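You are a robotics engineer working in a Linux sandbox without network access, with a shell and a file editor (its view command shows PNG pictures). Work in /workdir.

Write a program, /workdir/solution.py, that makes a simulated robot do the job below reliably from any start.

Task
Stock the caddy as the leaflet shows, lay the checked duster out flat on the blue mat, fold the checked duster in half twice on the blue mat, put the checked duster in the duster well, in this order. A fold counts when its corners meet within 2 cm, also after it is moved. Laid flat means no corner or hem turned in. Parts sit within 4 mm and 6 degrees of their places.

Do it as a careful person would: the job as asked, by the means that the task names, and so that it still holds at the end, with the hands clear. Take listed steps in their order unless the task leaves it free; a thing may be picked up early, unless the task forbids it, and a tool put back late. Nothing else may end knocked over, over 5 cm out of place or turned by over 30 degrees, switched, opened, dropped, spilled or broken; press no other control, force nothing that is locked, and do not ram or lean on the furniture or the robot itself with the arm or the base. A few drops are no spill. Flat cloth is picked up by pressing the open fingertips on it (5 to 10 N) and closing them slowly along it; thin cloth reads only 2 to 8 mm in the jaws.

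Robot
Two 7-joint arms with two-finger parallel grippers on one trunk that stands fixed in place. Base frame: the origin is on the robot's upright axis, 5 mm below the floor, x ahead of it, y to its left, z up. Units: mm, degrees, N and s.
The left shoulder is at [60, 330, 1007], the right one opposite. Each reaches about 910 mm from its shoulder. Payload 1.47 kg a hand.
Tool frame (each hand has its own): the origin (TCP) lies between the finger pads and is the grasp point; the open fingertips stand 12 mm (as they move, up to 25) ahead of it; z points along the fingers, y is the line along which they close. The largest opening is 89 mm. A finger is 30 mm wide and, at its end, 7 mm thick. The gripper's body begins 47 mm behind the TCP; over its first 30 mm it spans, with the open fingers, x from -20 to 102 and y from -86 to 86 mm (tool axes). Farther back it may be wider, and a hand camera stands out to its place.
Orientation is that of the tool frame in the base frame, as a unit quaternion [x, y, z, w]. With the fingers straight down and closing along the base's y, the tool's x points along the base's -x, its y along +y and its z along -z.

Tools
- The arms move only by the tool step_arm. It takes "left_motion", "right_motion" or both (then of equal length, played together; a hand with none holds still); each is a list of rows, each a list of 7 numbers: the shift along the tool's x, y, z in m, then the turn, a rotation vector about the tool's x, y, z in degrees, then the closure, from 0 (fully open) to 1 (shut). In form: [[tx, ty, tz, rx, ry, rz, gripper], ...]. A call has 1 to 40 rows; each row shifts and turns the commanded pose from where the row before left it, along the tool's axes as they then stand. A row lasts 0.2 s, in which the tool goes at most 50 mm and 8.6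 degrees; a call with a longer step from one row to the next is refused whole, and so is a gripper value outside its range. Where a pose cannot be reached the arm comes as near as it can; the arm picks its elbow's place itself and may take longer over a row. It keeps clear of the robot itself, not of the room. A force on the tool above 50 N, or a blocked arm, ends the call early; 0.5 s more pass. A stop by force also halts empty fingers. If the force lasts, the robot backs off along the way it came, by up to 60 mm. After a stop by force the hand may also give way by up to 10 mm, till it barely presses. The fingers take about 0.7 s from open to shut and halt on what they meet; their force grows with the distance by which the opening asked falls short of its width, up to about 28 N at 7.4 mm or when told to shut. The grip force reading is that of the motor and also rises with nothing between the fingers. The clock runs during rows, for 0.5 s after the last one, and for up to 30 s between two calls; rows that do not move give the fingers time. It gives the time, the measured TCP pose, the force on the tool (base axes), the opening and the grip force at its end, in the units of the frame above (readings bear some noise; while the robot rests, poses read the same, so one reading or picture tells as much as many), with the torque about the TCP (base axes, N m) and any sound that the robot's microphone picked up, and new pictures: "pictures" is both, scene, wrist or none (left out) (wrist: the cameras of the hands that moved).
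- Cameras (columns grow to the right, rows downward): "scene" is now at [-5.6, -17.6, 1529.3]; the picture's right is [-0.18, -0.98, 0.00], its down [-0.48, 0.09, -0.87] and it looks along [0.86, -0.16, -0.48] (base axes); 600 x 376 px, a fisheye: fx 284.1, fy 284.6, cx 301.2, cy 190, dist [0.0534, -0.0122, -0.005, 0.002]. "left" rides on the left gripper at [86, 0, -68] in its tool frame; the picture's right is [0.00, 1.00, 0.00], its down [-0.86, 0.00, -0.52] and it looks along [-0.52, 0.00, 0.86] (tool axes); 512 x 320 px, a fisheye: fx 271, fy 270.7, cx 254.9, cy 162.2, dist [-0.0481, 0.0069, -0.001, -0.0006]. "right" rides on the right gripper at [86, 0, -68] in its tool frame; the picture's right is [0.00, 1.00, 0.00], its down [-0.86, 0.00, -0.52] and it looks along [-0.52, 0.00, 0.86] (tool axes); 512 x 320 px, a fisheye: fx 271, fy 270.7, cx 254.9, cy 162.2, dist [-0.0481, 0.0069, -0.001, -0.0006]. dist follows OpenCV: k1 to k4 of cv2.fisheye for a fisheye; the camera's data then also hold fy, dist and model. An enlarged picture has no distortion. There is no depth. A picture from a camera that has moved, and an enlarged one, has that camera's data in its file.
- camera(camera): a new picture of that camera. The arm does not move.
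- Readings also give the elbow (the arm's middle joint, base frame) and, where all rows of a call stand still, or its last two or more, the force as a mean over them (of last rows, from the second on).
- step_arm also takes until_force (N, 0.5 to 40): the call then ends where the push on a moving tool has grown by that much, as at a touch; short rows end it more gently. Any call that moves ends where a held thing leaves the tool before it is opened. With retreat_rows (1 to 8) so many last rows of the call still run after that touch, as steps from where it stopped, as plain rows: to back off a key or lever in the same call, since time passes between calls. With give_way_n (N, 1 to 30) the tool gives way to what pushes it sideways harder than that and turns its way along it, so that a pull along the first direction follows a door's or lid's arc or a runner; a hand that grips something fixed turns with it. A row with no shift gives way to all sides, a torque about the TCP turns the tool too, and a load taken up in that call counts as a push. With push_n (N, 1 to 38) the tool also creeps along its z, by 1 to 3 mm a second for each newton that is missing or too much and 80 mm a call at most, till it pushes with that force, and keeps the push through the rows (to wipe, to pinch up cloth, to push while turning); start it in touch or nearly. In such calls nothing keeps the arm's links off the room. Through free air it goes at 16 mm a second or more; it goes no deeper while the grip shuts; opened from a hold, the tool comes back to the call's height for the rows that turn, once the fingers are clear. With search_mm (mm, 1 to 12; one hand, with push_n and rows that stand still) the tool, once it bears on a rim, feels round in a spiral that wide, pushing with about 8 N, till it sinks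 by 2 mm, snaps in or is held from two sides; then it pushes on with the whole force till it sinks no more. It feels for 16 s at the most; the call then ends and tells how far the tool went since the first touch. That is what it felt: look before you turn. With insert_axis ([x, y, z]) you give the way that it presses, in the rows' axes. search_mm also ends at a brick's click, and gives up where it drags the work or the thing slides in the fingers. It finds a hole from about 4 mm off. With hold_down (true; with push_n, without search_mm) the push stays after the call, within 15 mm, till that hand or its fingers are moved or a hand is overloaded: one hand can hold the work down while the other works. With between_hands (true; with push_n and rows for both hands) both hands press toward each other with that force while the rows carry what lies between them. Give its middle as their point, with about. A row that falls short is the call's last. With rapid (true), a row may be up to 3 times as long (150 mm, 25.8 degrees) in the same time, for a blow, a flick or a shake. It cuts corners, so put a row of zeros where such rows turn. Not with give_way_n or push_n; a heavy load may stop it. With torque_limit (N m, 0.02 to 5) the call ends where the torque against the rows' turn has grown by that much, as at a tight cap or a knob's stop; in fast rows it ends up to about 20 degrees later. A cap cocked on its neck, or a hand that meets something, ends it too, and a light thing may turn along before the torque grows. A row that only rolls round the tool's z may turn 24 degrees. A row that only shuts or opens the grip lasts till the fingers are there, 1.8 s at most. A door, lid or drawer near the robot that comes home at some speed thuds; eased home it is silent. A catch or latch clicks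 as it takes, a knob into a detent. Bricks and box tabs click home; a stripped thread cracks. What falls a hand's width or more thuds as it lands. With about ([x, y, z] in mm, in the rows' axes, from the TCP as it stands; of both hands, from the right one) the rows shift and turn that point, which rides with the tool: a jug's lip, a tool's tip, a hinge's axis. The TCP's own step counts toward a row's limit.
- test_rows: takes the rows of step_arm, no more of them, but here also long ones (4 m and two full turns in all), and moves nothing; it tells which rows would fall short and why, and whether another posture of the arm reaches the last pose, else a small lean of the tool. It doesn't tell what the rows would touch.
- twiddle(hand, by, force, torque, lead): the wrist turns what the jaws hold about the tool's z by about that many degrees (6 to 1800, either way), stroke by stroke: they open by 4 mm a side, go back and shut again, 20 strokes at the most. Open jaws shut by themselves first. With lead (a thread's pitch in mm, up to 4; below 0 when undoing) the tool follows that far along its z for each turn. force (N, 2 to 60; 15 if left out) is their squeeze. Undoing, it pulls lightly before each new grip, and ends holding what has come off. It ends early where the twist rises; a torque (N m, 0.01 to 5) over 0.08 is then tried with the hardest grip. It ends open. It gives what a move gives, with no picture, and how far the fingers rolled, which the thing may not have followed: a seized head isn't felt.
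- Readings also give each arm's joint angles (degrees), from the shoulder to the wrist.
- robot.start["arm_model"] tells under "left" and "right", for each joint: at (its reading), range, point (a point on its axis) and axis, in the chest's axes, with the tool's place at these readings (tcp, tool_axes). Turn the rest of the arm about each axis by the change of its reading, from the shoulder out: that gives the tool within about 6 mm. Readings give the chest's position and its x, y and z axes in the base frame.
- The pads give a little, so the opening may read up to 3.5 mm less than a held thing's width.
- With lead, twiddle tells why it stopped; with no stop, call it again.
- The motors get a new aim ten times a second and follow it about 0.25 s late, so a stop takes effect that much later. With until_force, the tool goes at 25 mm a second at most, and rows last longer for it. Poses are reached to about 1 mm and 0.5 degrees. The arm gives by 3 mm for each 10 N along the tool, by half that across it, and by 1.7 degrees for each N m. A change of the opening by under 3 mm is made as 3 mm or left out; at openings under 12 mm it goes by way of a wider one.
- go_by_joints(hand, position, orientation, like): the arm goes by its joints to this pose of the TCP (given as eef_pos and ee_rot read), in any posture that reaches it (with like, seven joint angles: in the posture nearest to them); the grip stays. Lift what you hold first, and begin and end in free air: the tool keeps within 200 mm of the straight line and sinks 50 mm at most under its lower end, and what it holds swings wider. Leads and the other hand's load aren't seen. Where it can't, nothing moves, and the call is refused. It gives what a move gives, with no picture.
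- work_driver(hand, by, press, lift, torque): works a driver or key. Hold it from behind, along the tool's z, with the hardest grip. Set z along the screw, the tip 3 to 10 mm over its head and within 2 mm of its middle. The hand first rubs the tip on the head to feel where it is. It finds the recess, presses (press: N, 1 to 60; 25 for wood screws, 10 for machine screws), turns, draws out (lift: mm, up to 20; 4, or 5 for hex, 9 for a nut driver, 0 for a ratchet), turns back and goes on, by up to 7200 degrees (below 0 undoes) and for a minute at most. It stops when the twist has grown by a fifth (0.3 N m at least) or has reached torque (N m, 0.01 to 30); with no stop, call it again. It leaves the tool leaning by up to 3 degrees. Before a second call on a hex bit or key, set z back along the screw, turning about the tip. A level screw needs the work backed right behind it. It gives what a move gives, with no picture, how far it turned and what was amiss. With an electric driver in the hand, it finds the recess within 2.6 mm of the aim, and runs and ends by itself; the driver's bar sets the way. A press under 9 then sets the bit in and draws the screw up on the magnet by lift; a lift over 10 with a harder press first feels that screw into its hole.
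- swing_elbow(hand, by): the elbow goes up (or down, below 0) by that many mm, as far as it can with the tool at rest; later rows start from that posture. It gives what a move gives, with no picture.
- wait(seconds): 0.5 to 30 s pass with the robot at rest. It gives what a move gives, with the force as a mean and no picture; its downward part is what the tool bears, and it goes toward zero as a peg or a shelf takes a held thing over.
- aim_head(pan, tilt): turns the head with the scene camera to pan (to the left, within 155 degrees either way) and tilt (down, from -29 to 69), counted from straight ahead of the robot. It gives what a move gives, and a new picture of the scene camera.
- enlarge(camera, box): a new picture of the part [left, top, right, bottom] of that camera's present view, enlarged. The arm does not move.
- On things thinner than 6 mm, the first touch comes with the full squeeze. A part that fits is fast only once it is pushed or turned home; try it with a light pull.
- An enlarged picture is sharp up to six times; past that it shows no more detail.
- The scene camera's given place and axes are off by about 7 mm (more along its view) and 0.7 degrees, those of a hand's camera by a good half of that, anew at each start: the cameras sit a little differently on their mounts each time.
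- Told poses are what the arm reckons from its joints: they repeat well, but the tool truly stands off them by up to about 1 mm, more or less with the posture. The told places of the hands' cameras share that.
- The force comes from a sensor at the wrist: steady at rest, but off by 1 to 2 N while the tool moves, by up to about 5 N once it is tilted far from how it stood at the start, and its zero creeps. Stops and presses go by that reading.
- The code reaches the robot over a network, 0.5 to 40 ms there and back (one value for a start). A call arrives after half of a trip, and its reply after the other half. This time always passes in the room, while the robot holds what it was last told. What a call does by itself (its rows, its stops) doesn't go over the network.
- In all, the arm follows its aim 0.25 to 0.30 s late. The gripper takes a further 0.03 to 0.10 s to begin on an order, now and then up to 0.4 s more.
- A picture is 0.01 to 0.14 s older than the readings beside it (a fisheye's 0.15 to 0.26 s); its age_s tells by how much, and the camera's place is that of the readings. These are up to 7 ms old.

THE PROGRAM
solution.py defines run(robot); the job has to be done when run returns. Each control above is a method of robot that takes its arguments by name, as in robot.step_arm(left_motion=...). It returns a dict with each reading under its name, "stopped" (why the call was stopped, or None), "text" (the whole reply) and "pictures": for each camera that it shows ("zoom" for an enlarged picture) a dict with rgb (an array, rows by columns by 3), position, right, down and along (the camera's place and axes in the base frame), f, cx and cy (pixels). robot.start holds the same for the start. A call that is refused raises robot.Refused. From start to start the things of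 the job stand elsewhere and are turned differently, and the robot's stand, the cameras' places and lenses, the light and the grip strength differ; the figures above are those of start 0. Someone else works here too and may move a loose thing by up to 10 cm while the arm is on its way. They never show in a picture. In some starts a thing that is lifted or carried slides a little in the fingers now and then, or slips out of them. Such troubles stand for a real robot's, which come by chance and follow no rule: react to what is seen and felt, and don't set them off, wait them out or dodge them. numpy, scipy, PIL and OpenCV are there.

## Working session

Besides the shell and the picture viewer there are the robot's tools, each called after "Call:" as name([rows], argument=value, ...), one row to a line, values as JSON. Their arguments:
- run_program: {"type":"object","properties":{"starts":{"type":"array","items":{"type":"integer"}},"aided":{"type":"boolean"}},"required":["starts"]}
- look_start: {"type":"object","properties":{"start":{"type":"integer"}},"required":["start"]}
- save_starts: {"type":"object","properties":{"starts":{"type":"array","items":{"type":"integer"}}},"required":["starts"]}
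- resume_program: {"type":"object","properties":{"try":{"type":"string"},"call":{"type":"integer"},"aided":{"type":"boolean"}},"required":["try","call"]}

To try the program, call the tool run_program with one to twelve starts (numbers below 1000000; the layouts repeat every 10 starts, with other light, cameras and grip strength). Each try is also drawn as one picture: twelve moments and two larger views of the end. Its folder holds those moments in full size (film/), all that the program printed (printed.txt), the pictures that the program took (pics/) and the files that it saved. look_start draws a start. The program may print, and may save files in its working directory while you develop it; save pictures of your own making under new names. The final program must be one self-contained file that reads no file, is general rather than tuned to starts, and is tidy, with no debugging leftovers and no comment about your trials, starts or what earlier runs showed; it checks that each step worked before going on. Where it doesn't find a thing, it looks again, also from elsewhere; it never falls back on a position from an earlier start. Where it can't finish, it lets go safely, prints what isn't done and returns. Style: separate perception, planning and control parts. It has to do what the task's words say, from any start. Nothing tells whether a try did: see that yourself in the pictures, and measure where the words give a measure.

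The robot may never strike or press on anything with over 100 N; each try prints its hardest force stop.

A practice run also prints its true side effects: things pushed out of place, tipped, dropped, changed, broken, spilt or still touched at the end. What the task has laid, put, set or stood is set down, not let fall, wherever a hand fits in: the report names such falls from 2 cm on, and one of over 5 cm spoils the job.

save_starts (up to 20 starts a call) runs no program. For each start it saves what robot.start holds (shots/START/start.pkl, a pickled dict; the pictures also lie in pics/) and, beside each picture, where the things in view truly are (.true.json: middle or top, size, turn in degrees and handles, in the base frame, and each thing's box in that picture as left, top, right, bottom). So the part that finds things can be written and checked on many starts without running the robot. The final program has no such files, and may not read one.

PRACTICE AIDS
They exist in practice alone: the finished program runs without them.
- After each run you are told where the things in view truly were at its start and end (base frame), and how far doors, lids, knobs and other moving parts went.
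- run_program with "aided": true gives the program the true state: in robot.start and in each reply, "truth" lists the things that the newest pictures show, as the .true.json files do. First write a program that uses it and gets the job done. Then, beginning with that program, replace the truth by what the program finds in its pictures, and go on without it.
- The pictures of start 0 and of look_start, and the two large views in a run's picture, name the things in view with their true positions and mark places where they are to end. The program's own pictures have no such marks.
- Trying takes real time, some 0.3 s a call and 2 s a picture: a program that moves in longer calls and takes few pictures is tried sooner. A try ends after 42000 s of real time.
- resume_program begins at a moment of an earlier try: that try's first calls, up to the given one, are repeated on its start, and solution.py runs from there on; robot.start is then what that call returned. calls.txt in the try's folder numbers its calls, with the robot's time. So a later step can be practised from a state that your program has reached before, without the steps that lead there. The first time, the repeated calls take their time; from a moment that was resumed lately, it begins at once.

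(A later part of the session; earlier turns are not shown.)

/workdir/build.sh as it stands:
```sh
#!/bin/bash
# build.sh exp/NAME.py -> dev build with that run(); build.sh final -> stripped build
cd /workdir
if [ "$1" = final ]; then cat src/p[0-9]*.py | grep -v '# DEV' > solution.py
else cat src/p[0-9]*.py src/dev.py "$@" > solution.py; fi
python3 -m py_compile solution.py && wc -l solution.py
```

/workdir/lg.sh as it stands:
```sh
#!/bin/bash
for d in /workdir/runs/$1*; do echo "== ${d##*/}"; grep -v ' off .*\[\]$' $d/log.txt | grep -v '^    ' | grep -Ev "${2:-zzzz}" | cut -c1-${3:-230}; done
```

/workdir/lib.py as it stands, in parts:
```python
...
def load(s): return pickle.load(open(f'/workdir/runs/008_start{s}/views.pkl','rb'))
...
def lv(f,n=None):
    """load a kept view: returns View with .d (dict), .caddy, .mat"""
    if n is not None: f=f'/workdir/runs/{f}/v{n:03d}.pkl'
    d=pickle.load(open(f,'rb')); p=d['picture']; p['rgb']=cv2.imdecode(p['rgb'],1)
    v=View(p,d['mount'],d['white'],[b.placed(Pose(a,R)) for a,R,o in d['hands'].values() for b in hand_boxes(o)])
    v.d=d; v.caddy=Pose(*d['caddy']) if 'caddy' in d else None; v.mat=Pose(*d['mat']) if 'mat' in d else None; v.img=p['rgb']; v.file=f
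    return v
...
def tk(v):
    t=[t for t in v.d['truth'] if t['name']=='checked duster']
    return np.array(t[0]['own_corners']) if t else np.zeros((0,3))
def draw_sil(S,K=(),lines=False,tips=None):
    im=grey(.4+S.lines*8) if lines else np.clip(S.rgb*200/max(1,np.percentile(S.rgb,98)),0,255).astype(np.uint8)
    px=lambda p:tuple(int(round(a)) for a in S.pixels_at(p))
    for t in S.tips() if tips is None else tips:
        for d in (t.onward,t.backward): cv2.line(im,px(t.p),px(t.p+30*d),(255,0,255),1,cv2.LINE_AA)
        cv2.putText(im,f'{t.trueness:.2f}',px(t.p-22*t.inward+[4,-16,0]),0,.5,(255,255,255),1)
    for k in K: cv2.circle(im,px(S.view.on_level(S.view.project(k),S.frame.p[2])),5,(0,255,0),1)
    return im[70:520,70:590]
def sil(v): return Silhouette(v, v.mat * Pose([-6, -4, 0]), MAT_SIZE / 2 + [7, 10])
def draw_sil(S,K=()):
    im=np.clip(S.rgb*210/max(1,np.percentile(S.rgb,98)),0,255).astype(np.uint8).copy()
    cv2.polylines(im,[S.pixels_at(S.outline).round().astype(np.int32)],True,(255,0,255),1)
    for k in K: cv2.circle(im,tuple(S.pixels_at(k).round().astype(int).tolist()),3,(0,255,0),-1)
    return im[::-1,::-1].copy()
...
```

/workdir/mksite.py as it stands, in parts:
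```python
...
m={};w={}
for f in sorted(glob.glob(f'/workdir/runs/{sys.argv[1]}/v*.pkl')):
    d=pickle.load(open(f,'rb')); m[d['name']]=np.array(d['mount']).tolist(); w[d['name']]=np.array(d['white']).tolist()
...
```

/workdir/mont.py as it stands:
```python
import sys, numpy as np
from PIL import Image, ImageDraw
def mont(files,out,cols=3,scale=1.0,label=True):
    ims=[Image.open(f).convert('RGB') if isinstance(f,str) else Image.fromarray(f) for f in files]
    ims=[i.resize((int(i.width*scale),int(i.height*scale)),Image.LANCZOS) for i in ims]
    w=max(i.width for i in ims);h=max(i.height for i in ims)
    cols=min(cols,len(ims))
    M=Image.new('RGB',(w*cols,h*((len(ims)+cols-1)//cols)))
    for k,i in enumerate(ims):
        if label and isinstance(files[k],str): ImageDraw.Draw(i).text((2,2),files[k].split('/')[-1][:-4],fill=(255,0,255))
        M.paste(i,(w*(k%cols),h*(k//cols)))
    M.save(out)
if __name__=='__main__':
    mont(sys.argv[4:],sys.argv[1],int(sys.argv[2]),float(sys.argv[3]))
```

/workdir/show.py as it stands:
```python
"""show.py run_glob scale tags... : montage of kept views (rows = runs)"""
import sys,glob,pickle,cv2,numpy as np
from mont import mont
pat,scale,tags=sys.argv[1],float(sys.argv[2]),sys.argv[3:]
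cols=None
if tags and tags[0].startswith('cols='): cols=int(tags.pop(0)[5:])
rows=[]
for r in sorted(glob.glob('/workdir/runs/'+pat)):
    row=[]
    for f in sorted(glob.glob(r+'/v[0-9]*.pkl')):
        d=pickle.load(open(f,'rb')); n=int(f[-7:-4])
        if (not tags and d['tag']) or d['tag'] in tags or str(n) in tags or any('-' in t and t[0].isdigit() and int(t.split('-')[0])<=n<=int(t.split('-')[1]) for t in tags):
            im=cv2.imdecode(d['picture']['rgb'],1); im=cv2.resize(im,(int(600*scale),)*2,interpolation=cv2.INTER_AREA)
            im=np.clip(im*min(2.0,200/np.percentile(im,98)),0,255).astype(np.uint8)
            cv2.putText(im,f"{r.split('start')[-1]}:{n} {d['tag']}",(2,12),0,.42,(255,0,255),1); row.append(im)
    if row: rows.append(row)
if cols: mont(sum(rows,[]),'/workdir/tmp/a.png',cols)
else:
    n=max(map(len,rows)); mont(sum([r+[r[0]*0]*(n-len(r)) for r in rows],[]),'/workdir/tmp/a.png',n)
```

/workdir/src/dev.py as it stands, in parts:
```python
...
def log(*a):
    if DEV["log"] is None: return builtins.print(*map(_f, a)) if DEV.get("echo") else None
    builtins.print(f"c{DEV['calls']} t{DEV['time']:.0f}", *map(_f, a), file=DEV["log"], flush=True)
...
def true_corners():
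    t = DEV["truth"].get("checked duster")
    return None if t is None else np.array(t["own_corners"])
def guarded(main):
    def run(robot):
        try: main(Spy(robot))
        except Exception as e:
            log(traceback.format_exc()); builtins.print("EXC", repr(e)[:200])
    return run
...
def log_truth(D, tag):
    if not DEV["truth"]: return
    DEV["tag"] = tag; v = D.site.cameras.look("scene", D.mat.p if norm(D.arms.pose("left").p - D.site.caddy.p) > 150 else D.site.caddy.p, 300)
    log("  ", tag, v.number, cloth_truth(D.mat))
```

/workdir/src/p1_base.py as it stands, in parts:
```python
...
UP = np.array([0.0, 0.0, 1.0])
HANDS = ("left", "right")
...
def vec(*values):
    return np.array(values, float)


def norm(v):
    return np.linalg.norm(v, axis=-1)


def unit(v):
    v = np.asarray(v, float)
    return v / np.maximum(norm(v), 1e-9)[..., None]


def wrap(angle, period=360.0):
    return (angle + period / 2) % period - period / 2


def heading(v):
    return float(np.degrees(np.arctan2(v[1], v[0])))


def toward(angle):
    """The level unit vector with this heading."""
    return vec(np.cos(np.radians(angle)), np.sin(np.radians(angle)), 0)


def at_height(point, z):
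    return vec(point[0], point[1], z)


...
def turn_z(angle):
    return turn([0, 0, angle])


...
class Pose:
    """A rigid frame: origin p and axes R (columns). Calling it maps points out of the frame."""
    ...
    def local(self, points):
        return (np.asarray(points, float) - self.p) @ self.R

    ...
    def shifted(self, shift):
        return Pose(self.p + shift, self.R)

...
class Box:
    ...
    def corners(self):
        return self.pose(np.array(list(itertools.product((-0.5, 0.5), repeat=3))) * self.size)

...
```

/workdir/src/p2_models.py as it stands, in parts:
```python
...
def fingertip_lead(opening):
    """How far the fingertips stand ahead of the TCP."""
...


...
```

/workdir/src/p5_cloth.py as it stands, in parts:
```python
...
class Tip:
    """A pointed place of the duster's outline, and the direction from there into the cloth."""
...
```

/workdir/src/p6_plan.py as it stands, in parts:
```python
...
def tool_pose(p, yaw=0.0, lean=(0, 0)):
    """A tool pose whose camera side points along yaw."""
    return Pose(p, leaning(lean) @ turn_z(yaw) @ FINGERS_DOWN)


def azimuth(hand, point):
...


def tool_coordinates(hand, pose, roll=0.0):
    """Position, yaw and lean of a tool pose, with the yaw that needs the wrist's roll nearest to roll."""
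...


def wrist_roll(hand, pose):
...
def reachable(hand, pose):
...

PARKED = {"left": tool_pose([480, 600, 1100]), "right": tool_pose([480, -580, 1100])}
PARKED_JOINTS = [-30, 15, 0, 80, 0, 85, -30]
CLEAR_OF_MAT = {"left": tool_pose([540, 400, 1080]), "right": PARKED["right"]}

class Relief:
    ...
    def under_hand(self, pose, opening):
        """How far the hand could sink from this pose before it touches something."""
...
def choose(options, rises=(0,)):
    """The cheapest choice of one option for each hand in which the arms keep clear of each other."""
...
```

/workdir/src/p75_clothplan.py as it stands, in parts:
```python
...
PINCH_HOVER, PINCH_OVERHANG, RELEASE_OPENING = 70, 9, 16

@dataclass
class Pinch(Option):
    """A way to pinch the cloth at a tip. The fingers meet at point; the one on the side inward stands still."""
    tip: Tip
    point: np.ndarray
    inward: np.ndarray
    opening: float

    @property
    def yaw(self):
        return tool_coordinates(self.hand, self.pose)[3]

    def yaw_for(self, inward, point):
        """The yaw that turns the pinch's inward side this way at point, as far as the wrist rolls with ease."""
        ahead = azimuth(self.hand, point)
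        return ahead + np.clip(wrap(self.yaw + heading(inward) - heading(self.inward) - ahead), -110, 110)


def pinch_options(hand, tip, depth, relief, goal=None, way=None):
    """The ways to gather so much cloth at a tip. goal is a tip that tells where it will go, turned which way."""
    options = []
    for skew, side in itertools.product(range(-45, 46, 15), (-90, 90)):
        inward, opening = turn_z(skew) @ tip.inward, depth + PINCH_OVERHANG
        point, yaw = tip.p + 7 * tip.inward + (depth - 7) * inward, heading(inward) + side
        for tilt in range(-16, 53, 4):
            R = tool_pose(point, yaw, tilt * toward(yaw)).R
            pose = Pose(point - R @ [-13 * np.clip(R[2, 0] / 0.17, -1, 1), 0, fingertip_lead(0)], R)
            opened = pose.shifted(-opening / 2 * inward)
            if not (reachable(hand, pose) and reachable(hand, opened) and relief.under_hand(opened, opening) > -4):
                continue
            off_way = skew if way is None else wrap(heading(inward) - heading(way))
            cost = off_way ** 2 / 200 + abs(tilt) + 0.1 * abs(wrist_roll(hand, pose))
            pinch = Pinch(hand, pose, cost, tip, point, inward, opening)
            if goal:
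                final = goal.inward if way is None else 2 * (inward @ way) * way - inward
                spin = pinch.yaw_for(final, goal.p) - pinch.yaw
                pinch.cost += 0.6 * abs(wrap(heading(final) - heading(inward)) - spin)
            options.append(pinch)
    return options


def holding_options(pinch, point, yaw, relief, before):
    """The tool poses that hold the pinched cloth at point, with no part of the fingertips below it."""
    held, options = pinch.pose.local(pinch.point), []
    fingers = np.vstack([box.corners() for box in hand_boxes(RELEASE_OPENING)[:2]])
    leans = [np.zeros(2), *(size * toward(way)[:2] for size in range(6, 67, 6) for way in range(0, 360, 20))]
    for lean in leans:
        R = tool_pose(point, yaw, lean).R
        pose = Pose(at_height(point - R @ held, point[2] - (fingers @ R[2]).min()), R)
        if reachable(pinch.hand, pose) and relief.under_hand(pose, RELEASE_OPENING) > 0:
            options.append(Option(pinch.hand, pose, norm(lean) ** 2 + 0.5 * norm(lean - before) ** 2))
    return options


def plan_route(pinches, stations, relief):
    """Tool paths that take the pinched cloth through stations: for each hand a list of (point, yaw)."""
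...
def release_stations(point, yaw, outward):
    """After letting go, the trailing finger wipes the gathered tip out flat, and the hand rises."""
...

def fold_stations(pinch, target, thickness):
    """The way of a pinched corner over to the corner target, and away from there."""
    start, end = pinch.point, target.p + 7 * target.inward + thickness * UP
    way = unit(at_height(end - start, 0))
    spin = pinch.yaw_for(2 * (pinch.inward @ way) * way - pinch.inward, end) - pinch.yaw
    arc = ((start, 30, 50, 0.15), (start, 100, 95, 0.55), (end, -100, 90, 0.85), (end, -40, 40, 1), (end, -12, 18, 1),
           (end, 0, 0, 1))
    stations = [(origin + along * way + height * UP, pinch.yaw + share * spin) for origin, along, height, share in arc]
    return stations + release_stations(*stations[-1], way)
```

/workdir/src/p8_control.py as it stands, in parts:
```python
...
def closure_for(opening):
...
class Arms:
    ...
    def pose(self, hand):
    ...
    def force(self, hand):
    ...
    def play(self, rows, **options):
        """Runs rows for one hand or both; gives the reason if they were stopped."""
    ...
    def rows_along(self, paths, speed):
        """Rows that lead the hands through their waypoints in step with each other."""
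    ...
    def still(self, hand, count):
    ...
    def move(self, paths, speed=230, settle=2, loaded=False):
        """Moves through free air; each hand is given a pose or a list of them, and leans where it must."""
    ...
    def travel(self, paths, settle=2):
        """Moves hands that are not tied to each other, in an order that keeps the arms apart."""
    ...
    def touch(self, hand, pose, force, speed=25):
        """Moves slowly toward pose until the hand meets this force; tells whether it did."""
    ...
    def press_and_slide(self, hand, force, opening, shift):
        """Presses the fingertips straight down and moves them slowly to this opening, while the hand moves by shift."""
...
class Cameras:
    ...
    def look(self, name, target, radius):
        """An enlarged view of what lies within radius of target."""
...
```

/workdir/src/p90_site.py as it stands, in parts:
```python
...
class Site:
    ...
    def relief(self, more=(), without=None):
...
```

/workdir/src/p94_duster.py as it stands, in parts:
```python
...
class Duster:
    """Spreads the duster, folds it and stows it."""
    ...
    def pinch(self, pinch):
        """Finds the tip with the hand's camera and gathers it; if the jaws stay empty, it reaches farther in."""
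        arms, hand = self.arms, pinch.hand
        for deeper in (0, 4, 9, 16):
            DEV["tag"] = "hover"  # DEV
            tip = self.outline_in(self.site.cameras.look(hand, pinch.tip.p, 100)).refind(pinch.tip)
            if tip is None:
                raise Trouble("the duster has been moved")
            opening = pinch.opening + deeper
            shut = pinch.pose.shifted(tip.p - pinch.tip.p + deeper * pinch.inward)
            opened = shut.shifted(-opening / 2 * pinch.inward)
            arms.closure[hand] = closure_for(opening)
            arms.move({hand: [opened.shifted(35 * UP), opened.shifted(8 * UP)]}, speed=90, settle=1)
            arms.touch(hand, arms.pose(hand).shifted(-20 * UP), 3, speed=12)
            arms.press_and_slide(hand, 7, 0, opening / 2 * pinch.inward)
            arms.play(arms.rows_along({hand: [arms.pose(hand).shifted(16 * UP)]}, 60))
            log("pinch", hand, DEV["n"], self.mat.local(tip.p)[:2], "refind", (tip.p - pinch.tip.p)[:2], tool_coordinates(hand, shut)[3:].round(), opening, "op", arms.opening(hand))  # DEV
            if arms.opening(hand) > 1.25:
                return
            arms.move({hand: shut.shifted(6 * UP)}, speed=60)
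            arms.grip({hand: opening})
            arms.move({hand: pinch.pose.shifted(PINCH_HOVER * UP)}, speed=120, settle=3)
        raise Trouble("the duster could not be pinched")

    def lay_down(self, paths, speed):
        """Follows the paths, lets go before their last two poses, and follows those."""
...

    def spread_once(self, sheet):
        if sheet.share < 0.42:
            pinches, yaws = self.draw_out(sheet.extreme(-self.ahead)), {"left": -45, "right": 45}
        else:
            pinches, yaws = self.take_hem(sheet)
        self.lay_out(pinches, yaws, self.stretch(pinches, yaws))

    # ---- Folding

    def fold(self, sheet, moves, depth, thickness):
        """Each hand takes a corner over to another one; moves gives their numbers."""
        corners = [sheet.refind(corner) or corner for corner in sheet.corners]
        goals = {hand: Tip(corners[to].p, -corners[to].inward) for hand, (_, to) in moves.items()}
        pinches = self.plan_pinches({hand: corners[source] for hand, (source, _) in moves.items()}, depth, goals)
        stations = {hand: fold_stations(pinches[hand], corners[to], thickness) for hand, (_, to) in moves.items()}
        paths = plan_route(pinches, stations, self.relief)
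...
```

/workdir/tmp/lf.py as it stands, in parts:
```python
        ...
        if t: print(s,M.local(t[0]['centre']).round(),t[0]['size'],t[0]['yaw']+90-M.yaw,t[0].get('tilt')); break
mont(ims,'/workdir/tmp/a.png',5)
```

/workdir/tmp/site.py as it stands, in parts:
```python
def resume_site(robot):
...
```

```bash
cd /workdir; ./lg.sh 032; cat > ortho.py <<'E'
"""ortho.py run_glob [scale] [cols] [tag]: plan views"""
from lib import *
ims=[]; sc=float(sys.argv[2]) if len(sys.argv)>2 else .8
for f in sorted(glob.glob(f'/workdir/runs/{sys.argv[1]}/v*.pkl')):
    if pickle.load(open(f,'rb'))['tag']==(sys.argv[4] if len(sys.argv)>4 else 's'):
        v=lv(f); im=cv2.resize(draw_sil(sil(v),tk(v)),None,fx=sc,fy=sc,interpolation=cv2.INTER_AREA); cv2.putText(im,f.split('start')[-1],(2,12),0,.42,(255,255,255),1); ims.append(im)
mont(ims,'/workdir/tmp/a.png',int(sys.argv[3]) if len(sys.argv)>3 else 3)
E
python3 ortho.py '032*'
```

```text
== 032_start7
c5 t208    restore left [-87.  20.  93.  96. -20.  86.   7.] [-14.   1.   6.  97.   0.  82.  -8.] None
c6 t211    restore right [ 76. -11. -99.  92. -11.  86. -22.] [-28.   2.  -2.  92.   0.  86. -31.] None
c7 t211 LOOK 1 share 1.03 [296 287 293 296] rag 20 | [[102,76,10],[119,-184,2],[-152,-196,2],[-147,84,2]] open 0.96 top 21
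c7 t211 foot 181.00 112 93.26
c9 t212 LOOK 2 share 1.03 [296 287 293 296] rag 20 | [[102,76,10],[119,-184,2],[-152,-196,2],[-147,84,2]] open 0.96 top 21
c17 t232 LOOK 3 share 1.04 [296 287 296 292] rag 20 | [[83,96,10],[77,-164,2],[-195,-151,2],[-169,133,2]] open 0.96 top 20
c25 t251 LOOK 4 share 1.03 [298 288 289 289] rag 22 | [[107,125,5],[103,-137,2],[-169,-133,2],[-149,149,2]] open 0.95 top 14
c33 t270 LOOK 5 share 1.02 [287 285 294 293] rag 13 | [[126,103,6],[122,-169,2],[-156,-147,2],[-132,137,2]] open 0.96 top 16
```

View /workdir/tmp/a.png

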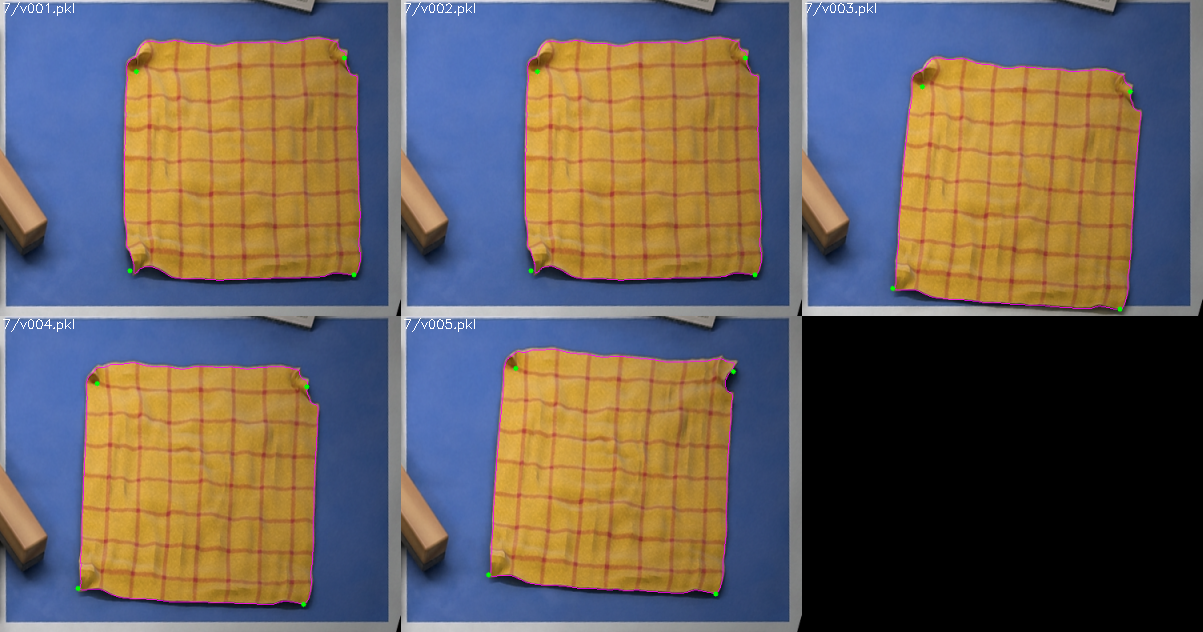

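```bash
cd /workdir && cat > exp/i2.py <<'E'
def land(D, hand, P):
    A = D.arms; A.closure[hand] = 1
    A.move({hand: [P.shifted(150 * UP), P.shifted(40 * UP)]}, settle=0); A.move({hand: P.shifted(10 * UP)}, speed=80, settle=1)
    A.touch(hand, P.shifted(-10 * UP), 2, speed=12)
def iron(D, hand, tip, inset, travel, force, hold_at):
    A = D.arms; other = "left" if hand == "right" else "right"
    pins = choose([pinch_options(hand, tip, inset, D.relief), pinch_options(other, Tip(hold_at, D.left), 7, D.relief)], rises=(0, 150))
    land(D, other, pins[other].pose)
    A.play({other: A.still(other, 6)}, push_n=15, hold_down=True, insert_axis=(-A.pose(other).R[2]).tolist())
    land(D, hand, pins[hand].pose.shifted(tip.p + inset * tip.inward - pins[hand].point)); R = A.pose(hand).R; n = int(travel / 5)
    A.play({hand: A.still(hand, 3) + [[*R.T @ -tip.inward * travel / n / 1000, 0, 0, 0, 1]] * n + A.still(hand, 1)}, push_n=force, insert_axis=(-R[2]).tolist())
    log("forces", A.force(hand), A.force(other))
    A.play(A.rows_along({h: [A.pose(h).shifted(70 * UP)] for h in HANDS}, 80)); A.move({h: A.pose(h).shifted(100 * UP) for h in HANDS})
def main(robot):
    site = resume_site(robot); D = Duster(site); S = D.look()
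    for k, hand, f in ((3, "left", 2), (2, "left", 5), (1, "right", 5)):
        c = S.corners[k]; iron(D, hand, c, 70, 85, f, c.p + 230 * c.inward); S = D.look()
run = guarded(main)
E
sed -i 's/\[480, 600, 1100\]/[540, 600, 1100]/; s/\[480, -580, 1100\]/[540, -590, 1100]/; s/\[540, 400, 1080\]/[600, 400, 1080]/' src/p6_plan.py
./build.sh tmp/site.py exp/i2.py
```

```text
1670 solution.py
```

Call:
resume_program(try="031_start7", call=102, aided=true)

```text
start 7: the program ran to its end; ended at 293 s after 45 calls; force stops 0; side effects: none; picture: runs/033_start7/film.png
truly, at the start (base frame, mm): chalk carton middle [525.0, 593.0, 785.0], turned -86.0 degrees; chalk carton middle [531.0, 505.0, 785.0], turned -86.0 degrees; chalk carton middle [538.0, 418.0, 785.0], turned -86.0 degrees; chalk carton middle [557.0, 206.0, 785.0], turned 16.0 degrees; board rubber middle [623.0, 126.0, 758.0], turned 132.0 degrees; chalk holder middle [710.0, 172.0, 795.0], turned -86.0 degrees; checked duster middle [705.0, -111.0, 749.0], its own corners [[679.0, -59.0, 733.0], [618.0, -80.0, 740.0], [744.0, -180.0, 733.0], [738.0, -51.0, 739.0]], 26% lying open; blue mat top [719.0, -102.0, 732.0], turned -86.0 degrees; duster well top [719.0, 328.0, 748.0], turned -86.0 degrees; caddy kit board middle [665.0, 395.0, 749.0], turned -86.0 degrees
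truly, at the end (base frame, mm): chalk carton middle [525.0, 593.0, 785.0], turned -86.0 degrees; chalk carton middle [531.0, 505.0, 785.0], turned -86.0 degrees; chalk carton middle [538.0, 418.0, 785.0], turned -86.0 degrees; chalk carton middle [557.0, 206.0, 785.0], turned 16.0 degrees; board rubber middle [623.0, 126.0, 758.0], turned 132.0 degrees; chalk holder middle [710.0, 172.0, 795.0], turned -86.0 degrees; checked duster middle [709.0, -116.0, 734.0], its own corners [[818.0, 6.0, 743.0], [843.0, -241.0, 733.0], [588.0, -257.0, 733.0], [560.0, 21.0, 735.0]], 87% lying open; blue mat top [719.0, -102.0, 732.0], turned -86.0 degrees; duster well top [719.0, 328.0, 748.0], turned -86.0 degrees; blackboard caddy middle [713.0, 399.0, 760.0], turned -86.0 degrees; caddy kit board middle [665.0, 395.0, 749.0], turned -86.0 degrees
```

```bash
cd /workdir; ./lg.sh 033; python3 ortho.py '033*'
```

```text
== 033_start7
c5 t208    restore left [-60.  29.  72.  80. -27.  90.  10.] [-12.  14.   6.  81.  -1.  85.  -7.] None
c6 t210    restore right [ 20.  27. -68.  75.  26.  93. -44.] [-28.  15.  -1.  76.   0.  89. -28.] None
c7 t210 LOOK 1 share 1.03 [296 287 294 296] rag 19 | [[102,76,10],[119,-184,2],[-152,-196,2],[-147,84,2]] open 0.96 top 21
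c7 t210 foot 181.00 112 93.26
c9 t211 LOOK 2 share 1.03 [296 287 293 296] rag 20 | [[102,76,10],[119,-184,2],[-152,-196,2],[-147,84,2]] open 0.96 top 21
c17 t232 forces [ 7.6 -5.4  0.5] [-5.3  3.6 15.5]
c21 t238 LOOK 3 share 0.96 [293 281 277 272] rag 27 | [[58,99,10],[79,-153,2],[-190,-137,2],[-188,129,6]] open 0.89 top 21
c29 t258 forces [-2.3 -2.9  4.5] [ 2.7  1.5 14. ]
c33 t265 LOOK 4 share 0.91 [292 264 255 284] rag 17 | [[96,126,12],[93,-118,2],[-178,-130,2],[-146,146,7]] open 0.86 top 13
c41 t286 forces [-1.9  2.7  5.1] [-0.2  0.8 14. ]
c45 t293 LOOK 5 share 0.93 [278 266 275 284] rag 7 | [[108,100,12],[114,-148,2],[-142,-145,2],[-149,134,4]] open 0.87 top 16
```

View /workdir/tmp/a.png

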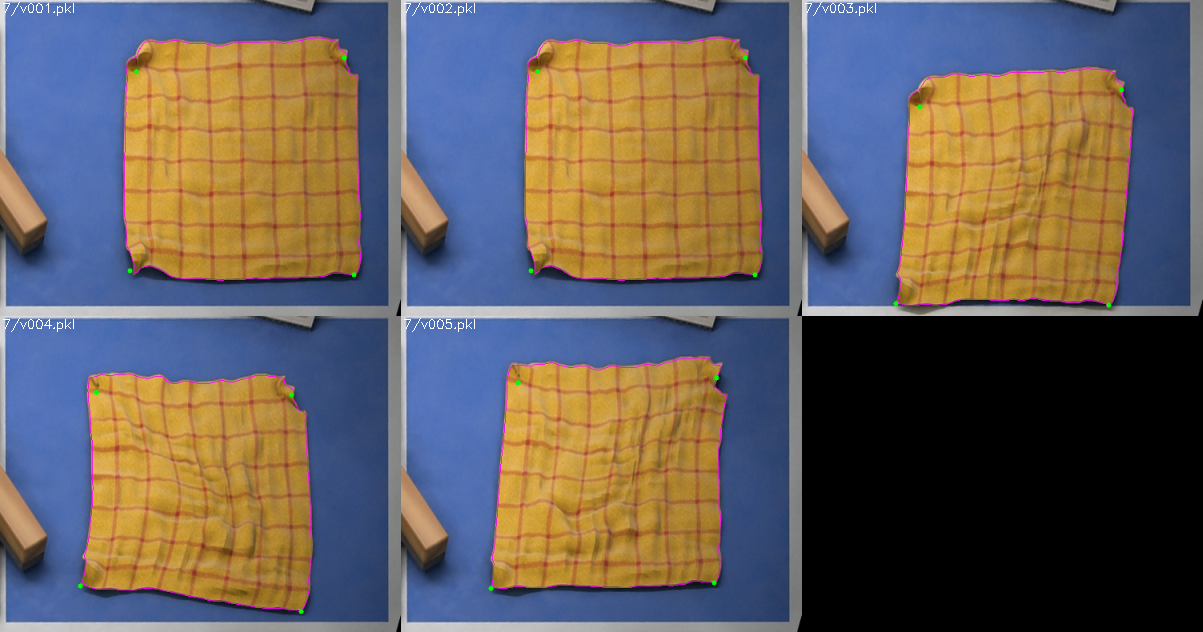

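```bash
cd /workdir
python3 - <<'E'
s=open('src/p75_clothplan.py').read()
a=s.index('@dataclass\nclass Pinch'); b=s.index('def holding_options')
s=s[:a]+'''@dataclass
class Pinch(Option):
    """A way to pinch the cloth: the fingers close along way and meet at point, while the hand moves by shift."""
    point: np.ndarray
    way: np.ndarray
    opening: float
    shift: np.ndarray
    tip: Tip = None

    @property
    def yaw(self):
        return tool_coordinates(self.hand, self.pose)[3]

    def yaw_for(self, way, point):
        """The yaw that turns the pinch this way at point, as far as the wrist rolls with ease."""
        ahead = azimuth(self.hand, point)
        return ahead + np.clip(wrap(self.yaw + heading(way) - heading(self.way) - ahead), -120, 120)

    def strain(self, way, point):
        """How hard it is on the wrist to turn the pinch this way at point."""
        roll = abs(wrap(self.yaw + heading(way) - heading(self.way) - azimuth(self.hand, point)))
        return 0.1 * roll + 0.6 * max(roll - 120, 0)


def pinch_options(hand, point, way, opening, relief, shift=np.zeros(3)):
    """The poses in which both fingertips stand on the mat for this pinch."""
    options = []
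    for yaw, tilt in itertools.product(heading(way) + vec(-90, 90), range(-16, 53, 4)):
        R = tool_pose(point, yaw, tilt * toward(yaw)).R
        pose = Pose(point - R @ [-13 * np.clip(R[2, 0] / 0.17, -1, 1), 0, fingertip_lead(0)], R)
        opened = pose.shifted(-shift + (fingertip_lead(opening) - fingertip_lead(0)) * -R[:, 2])
        if reachable(hand, pose) and reachable(hand, opened) and relief.under_hand(opened, opening) > -4:
            options.append(Pinch(hand, pose, abs(tilt) + 0.1 * abs(wrist_roll(hand, pose)), point, way, opening, shift))
    return options


def tip_options(hand, tip, depth, relief, goal=None):
    """The ways to gather so much cloth at a tip against the inner finger. goal tells where the tip will go."""
    options, opening = [], depth + PINCH_OVERHANG
    for skew in range(-45, 46, 15):
        way = turn_z(skew) @ tip.inward
        for pinch in pinch_options(hand, tip.p + 7 * tip.inward + (depth - 7) * way, way, opening, relief, opening / 2 * way):
            pinch.tip = tip
            pinch.cost += skew ** 2 / 40 + (pinch.strain(goal.inward, goal.p) if goal else 0)
            options.append(pinch)
    return options


'''+s[b:]
s=s[:s.index('def fold_stations')].rstrip()+'\n'
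open('src/p75_clothplan.py','w').write(s)
s=open('src/p94_duster.py').read()
s=s.replace("pinch_options(","tip_options(").replace("pinch.inward","pinch.way")
s=s[:s.index('    # ---- Folding')].rstrip()+'\n'
open('src/p94_duster.py','w').write(s)
E
cat > exp/r1.py <<'E'
def gather(D, pin, force=7):
    A, hand = D.arms, pin.hand; opened = pin.pose.shifted(-pin.shift)
    A.move({hand: [opened.shifted(35 * UP), opened.shifted(12 * UP)]}, speed=90, settle=2)
    A.touch(hand, A.pose(hand).shifted(-35 * UP), 3, speed=12)
    A.press_and_slide(hand, force, 0, pin.shift)
    A.play(A.rows_along({hand: [A.pose(hand).shifted(9 * UP)]}, 60)); log("gather", hand, tool_coordinates(hand, pin.pose).round(), A.opening(hand))
def take(D, pins):
    for h, p in pins.items(): D.arms.closure[h] = closure_for(p.opening)
    D.arms.travel({h: [p.pose.shifted(r * UP) for r in (190, 70)] for h, p in pins.items()})
    for p in pins.values(): gather(D, p)
    log_truth(D, "pinched")
def trail(D, pins, ys, end):
    st = {}
    for h, p in pins.items():
        line = [D.mat([x, ys[h], z]) for x, z in ((-245, 175), (-245, 80), (-170, 45), (end - 40, 22), (end, 5))]
        yaw = p.yaw_for(D.ahead, line[0]); st[h] = [(p.point + 175 * UP, p.yaw), *((q, yaw) for q in line)]; st[h] += release_stations(*st[h][-1], D.ahead)
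    paths = plan_route(pins, st, D.relief)
    take(D, pins)
    D.arms.move({h: p[:1] for h, p in paths.items()}, speed=90, loaded=True); log_truth(D, "up")
    D.lay_down({h: p[1:] for h, p in paths.items()}, 100)
def sorted_truth(D, S):
    K = true_corners(); return [K[norm(K - c.p).argmin()] for c in S.corners]
def main(robot):
    site = resume_site(robot); D = Duster(site); S = D.look(); z = D.mat.p[2]
    K = [at_height(k, z) for k in sorted_truth(D, S)]
    ends = {"right": (K[0] + K[1]) / 2, "left": (K[2] + K[3]) / 2}; line = unit(ends["left"] - ends["right"])
    way = np.cross(line, UP)
    pins = choose([pinch_options(h, ends[h] + s * 2 * line, way, 34, D.relief) for h, s in (("left", -1), ("right", 1))])
    w = norm(pins["left"].point - pins["right"].point); y = D.mat.local(pins["left"].point)[1]
    trail(D, pins, {"left": y, "right": y - w}, -20)
    S = D.look(); K = true_corners(); c = [q.p for q in S.corners]
    way = unit(c[2] + c[3] - c[0] - c[1]); mid = np.mean(c, 0); mid += ((K.mean(0) - mid) @ way) * way
    opts = [p for s in (1, -1) for p in pinch_options("right", mid, s * way, 50, D.relief)]
    for p in opts: p.cost += p.strain(D.ahead, mid)
    trail(D, choose([opts]), {"right": 60}, -20)
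    S = D.look()
run = guarded(main)
E
./build.sh tmp/site.py exp/r1.py
```

```text
1660 solution.py
```

Call:
resume_program(try="031_start7", call=102, aided=true)

```text
start 7: the program ran to its end; ended at 296 s after 45 calls; force stops 0; side effects: none; picture: runs/034_start7/film.png
truly, at the start (base frame, mm): chalk carton middle [525.0, 593.0, 785.0], turned -86.0 degrees; chalk carton middle [531.0, 505.0, 785.0], turned -86.0 degrees; chalk carton middle [538.0, 418.0, 785.0], turned -86.0 degrees; chalk carton middle [557.0, 206.0, 785.0], turned 16.0 degrees; board rubber middle [623.0, 126.0, 758.0], turned 132.0 degrees; chalk holder middle [710.0, 172.0, 795.0], turned -86.0 degrees; checked duster middle [705.0, -111.0, 749.0], its own corners [[679.0, -59.0, 733.0], [618.0, -80.0, 740.0], [744.0, -180.0, 733.0], [738.0, -51.0, 739.0]], 26% lying open; blue mat top [719.0, -102.0, 732.0], turned -86.0 degrees; duster well top [719.0, 328.0, 748.0], turned -86.0 degrees; caddy kit board middle [665.0, 395.0, 749.0], turned -86.0 degrees
truly, at the end (base frame, mm): chalk carton middle [525.0, 593.0, 785.0], turned -86.0 degrees; chalk carton middle [531.0, 505.0, 785.0], turned -86.0 degrees; chalk carton middle [538.0, 418.0, 785.0], turned -86.0 degrees; chalk carton middle [557.0, 206.0, 785.0], turned 16.0 degrees; board rubber middle [623.0, 126.0, 758.0], turned 132.0 degrees; chalk holder middle [710.0, 172.0, 795.0], turned -86.0 degrees; checked duster middle [632.0, -50.0, 736.0], its own corners [[576.0, -102.0, 739.0], [564.0, -116.0, 733.0], [595.0, -128.0, 736.0], [570.0, -98.0, 744.0]], 25% lying open; blue mat top [719.0, -102.0, 732.0], turned -86.0 degrees; duster well top [719.0, 328.0, 748.0], turned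 -86.0 degrees; blackboard caddy middle [713.0, 399.0, 760.0], turned -86.0 degrees; caddy kit board middle [665.0, 395.0, 749.0], turned -86.0 degrees
```

```bash
cd /workdir; ./lg.sh 034 restore; python3 show.py '034*' .42 cols=5 2-30
```

```text
== 034_start7
c7 t210 LOOK 1 share 1.03 [295 287 294 296] rag 19 | [[102,76,10],[119,-184,2],[-152,-196,2],[-147,84,2]] open 0.96 top 21
c7 t210 foot 181.00 112 93.26
c9 t211 LOOK 2 share 1.03 [296 287 293 296] rag 20 | [[102,76,10],[119,-184,2],[-152,-196,2],[-147,84,2]] open 0.96 top 21
c14 t229 gather left [690. -29. 756. -84.   0.  -4.] 2.40
c18 t239 gather right [ 716. -290.  756.  -84.    0.    0.] 1.90
c19 t239    pinched 3 [[92,76,9],[90,-187,2],[-136,-199,2],[-128,83,2]] open 0.85 top 19
c21 t242    up 4 [[-20,68,61],[-24,-188,58],[-28,-186,45],[-25,85,76]] open 0.1 top 190
c23 t249    down 5 [[-137,74,2],[-127,-186,9],[-140,-193,10],[-126,85,6]] open 0.49 top 19
c29 t259 LOOK 6 share 0.53 [145 301 162 280] rag 21 | [[-137,74,2],[-132,-182,9],[-147,-189,9],[-127,85,6]] open 0.5 top 15
c34 t278 gather right [ 639. -162.  756.    2.    0.    0.] 4.80
c35 t278    pinched 7 [[-133,64,2],[-136,-165,9],[-158,-157,6],[-123,74,6]] open 0.43 top 35
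c37 t281    up 8 [[-130,-52,50],[-134,-66,51],[-160,-78,72],[-119,-45,47]] open 0.07 top 189
c39 t288    down 9 [[-140,10,8],[-153,-2,2],[-124,-16,5],[-146,16,13]] open 0.24 top 24
c45 t296 LOOK 10 share 0.27 [153 147 149 146] rag 11 | [[-142,10,8],[-155,-3,2],[-125,-17,5],[-148,15,13]] open 0.25 top 21
```

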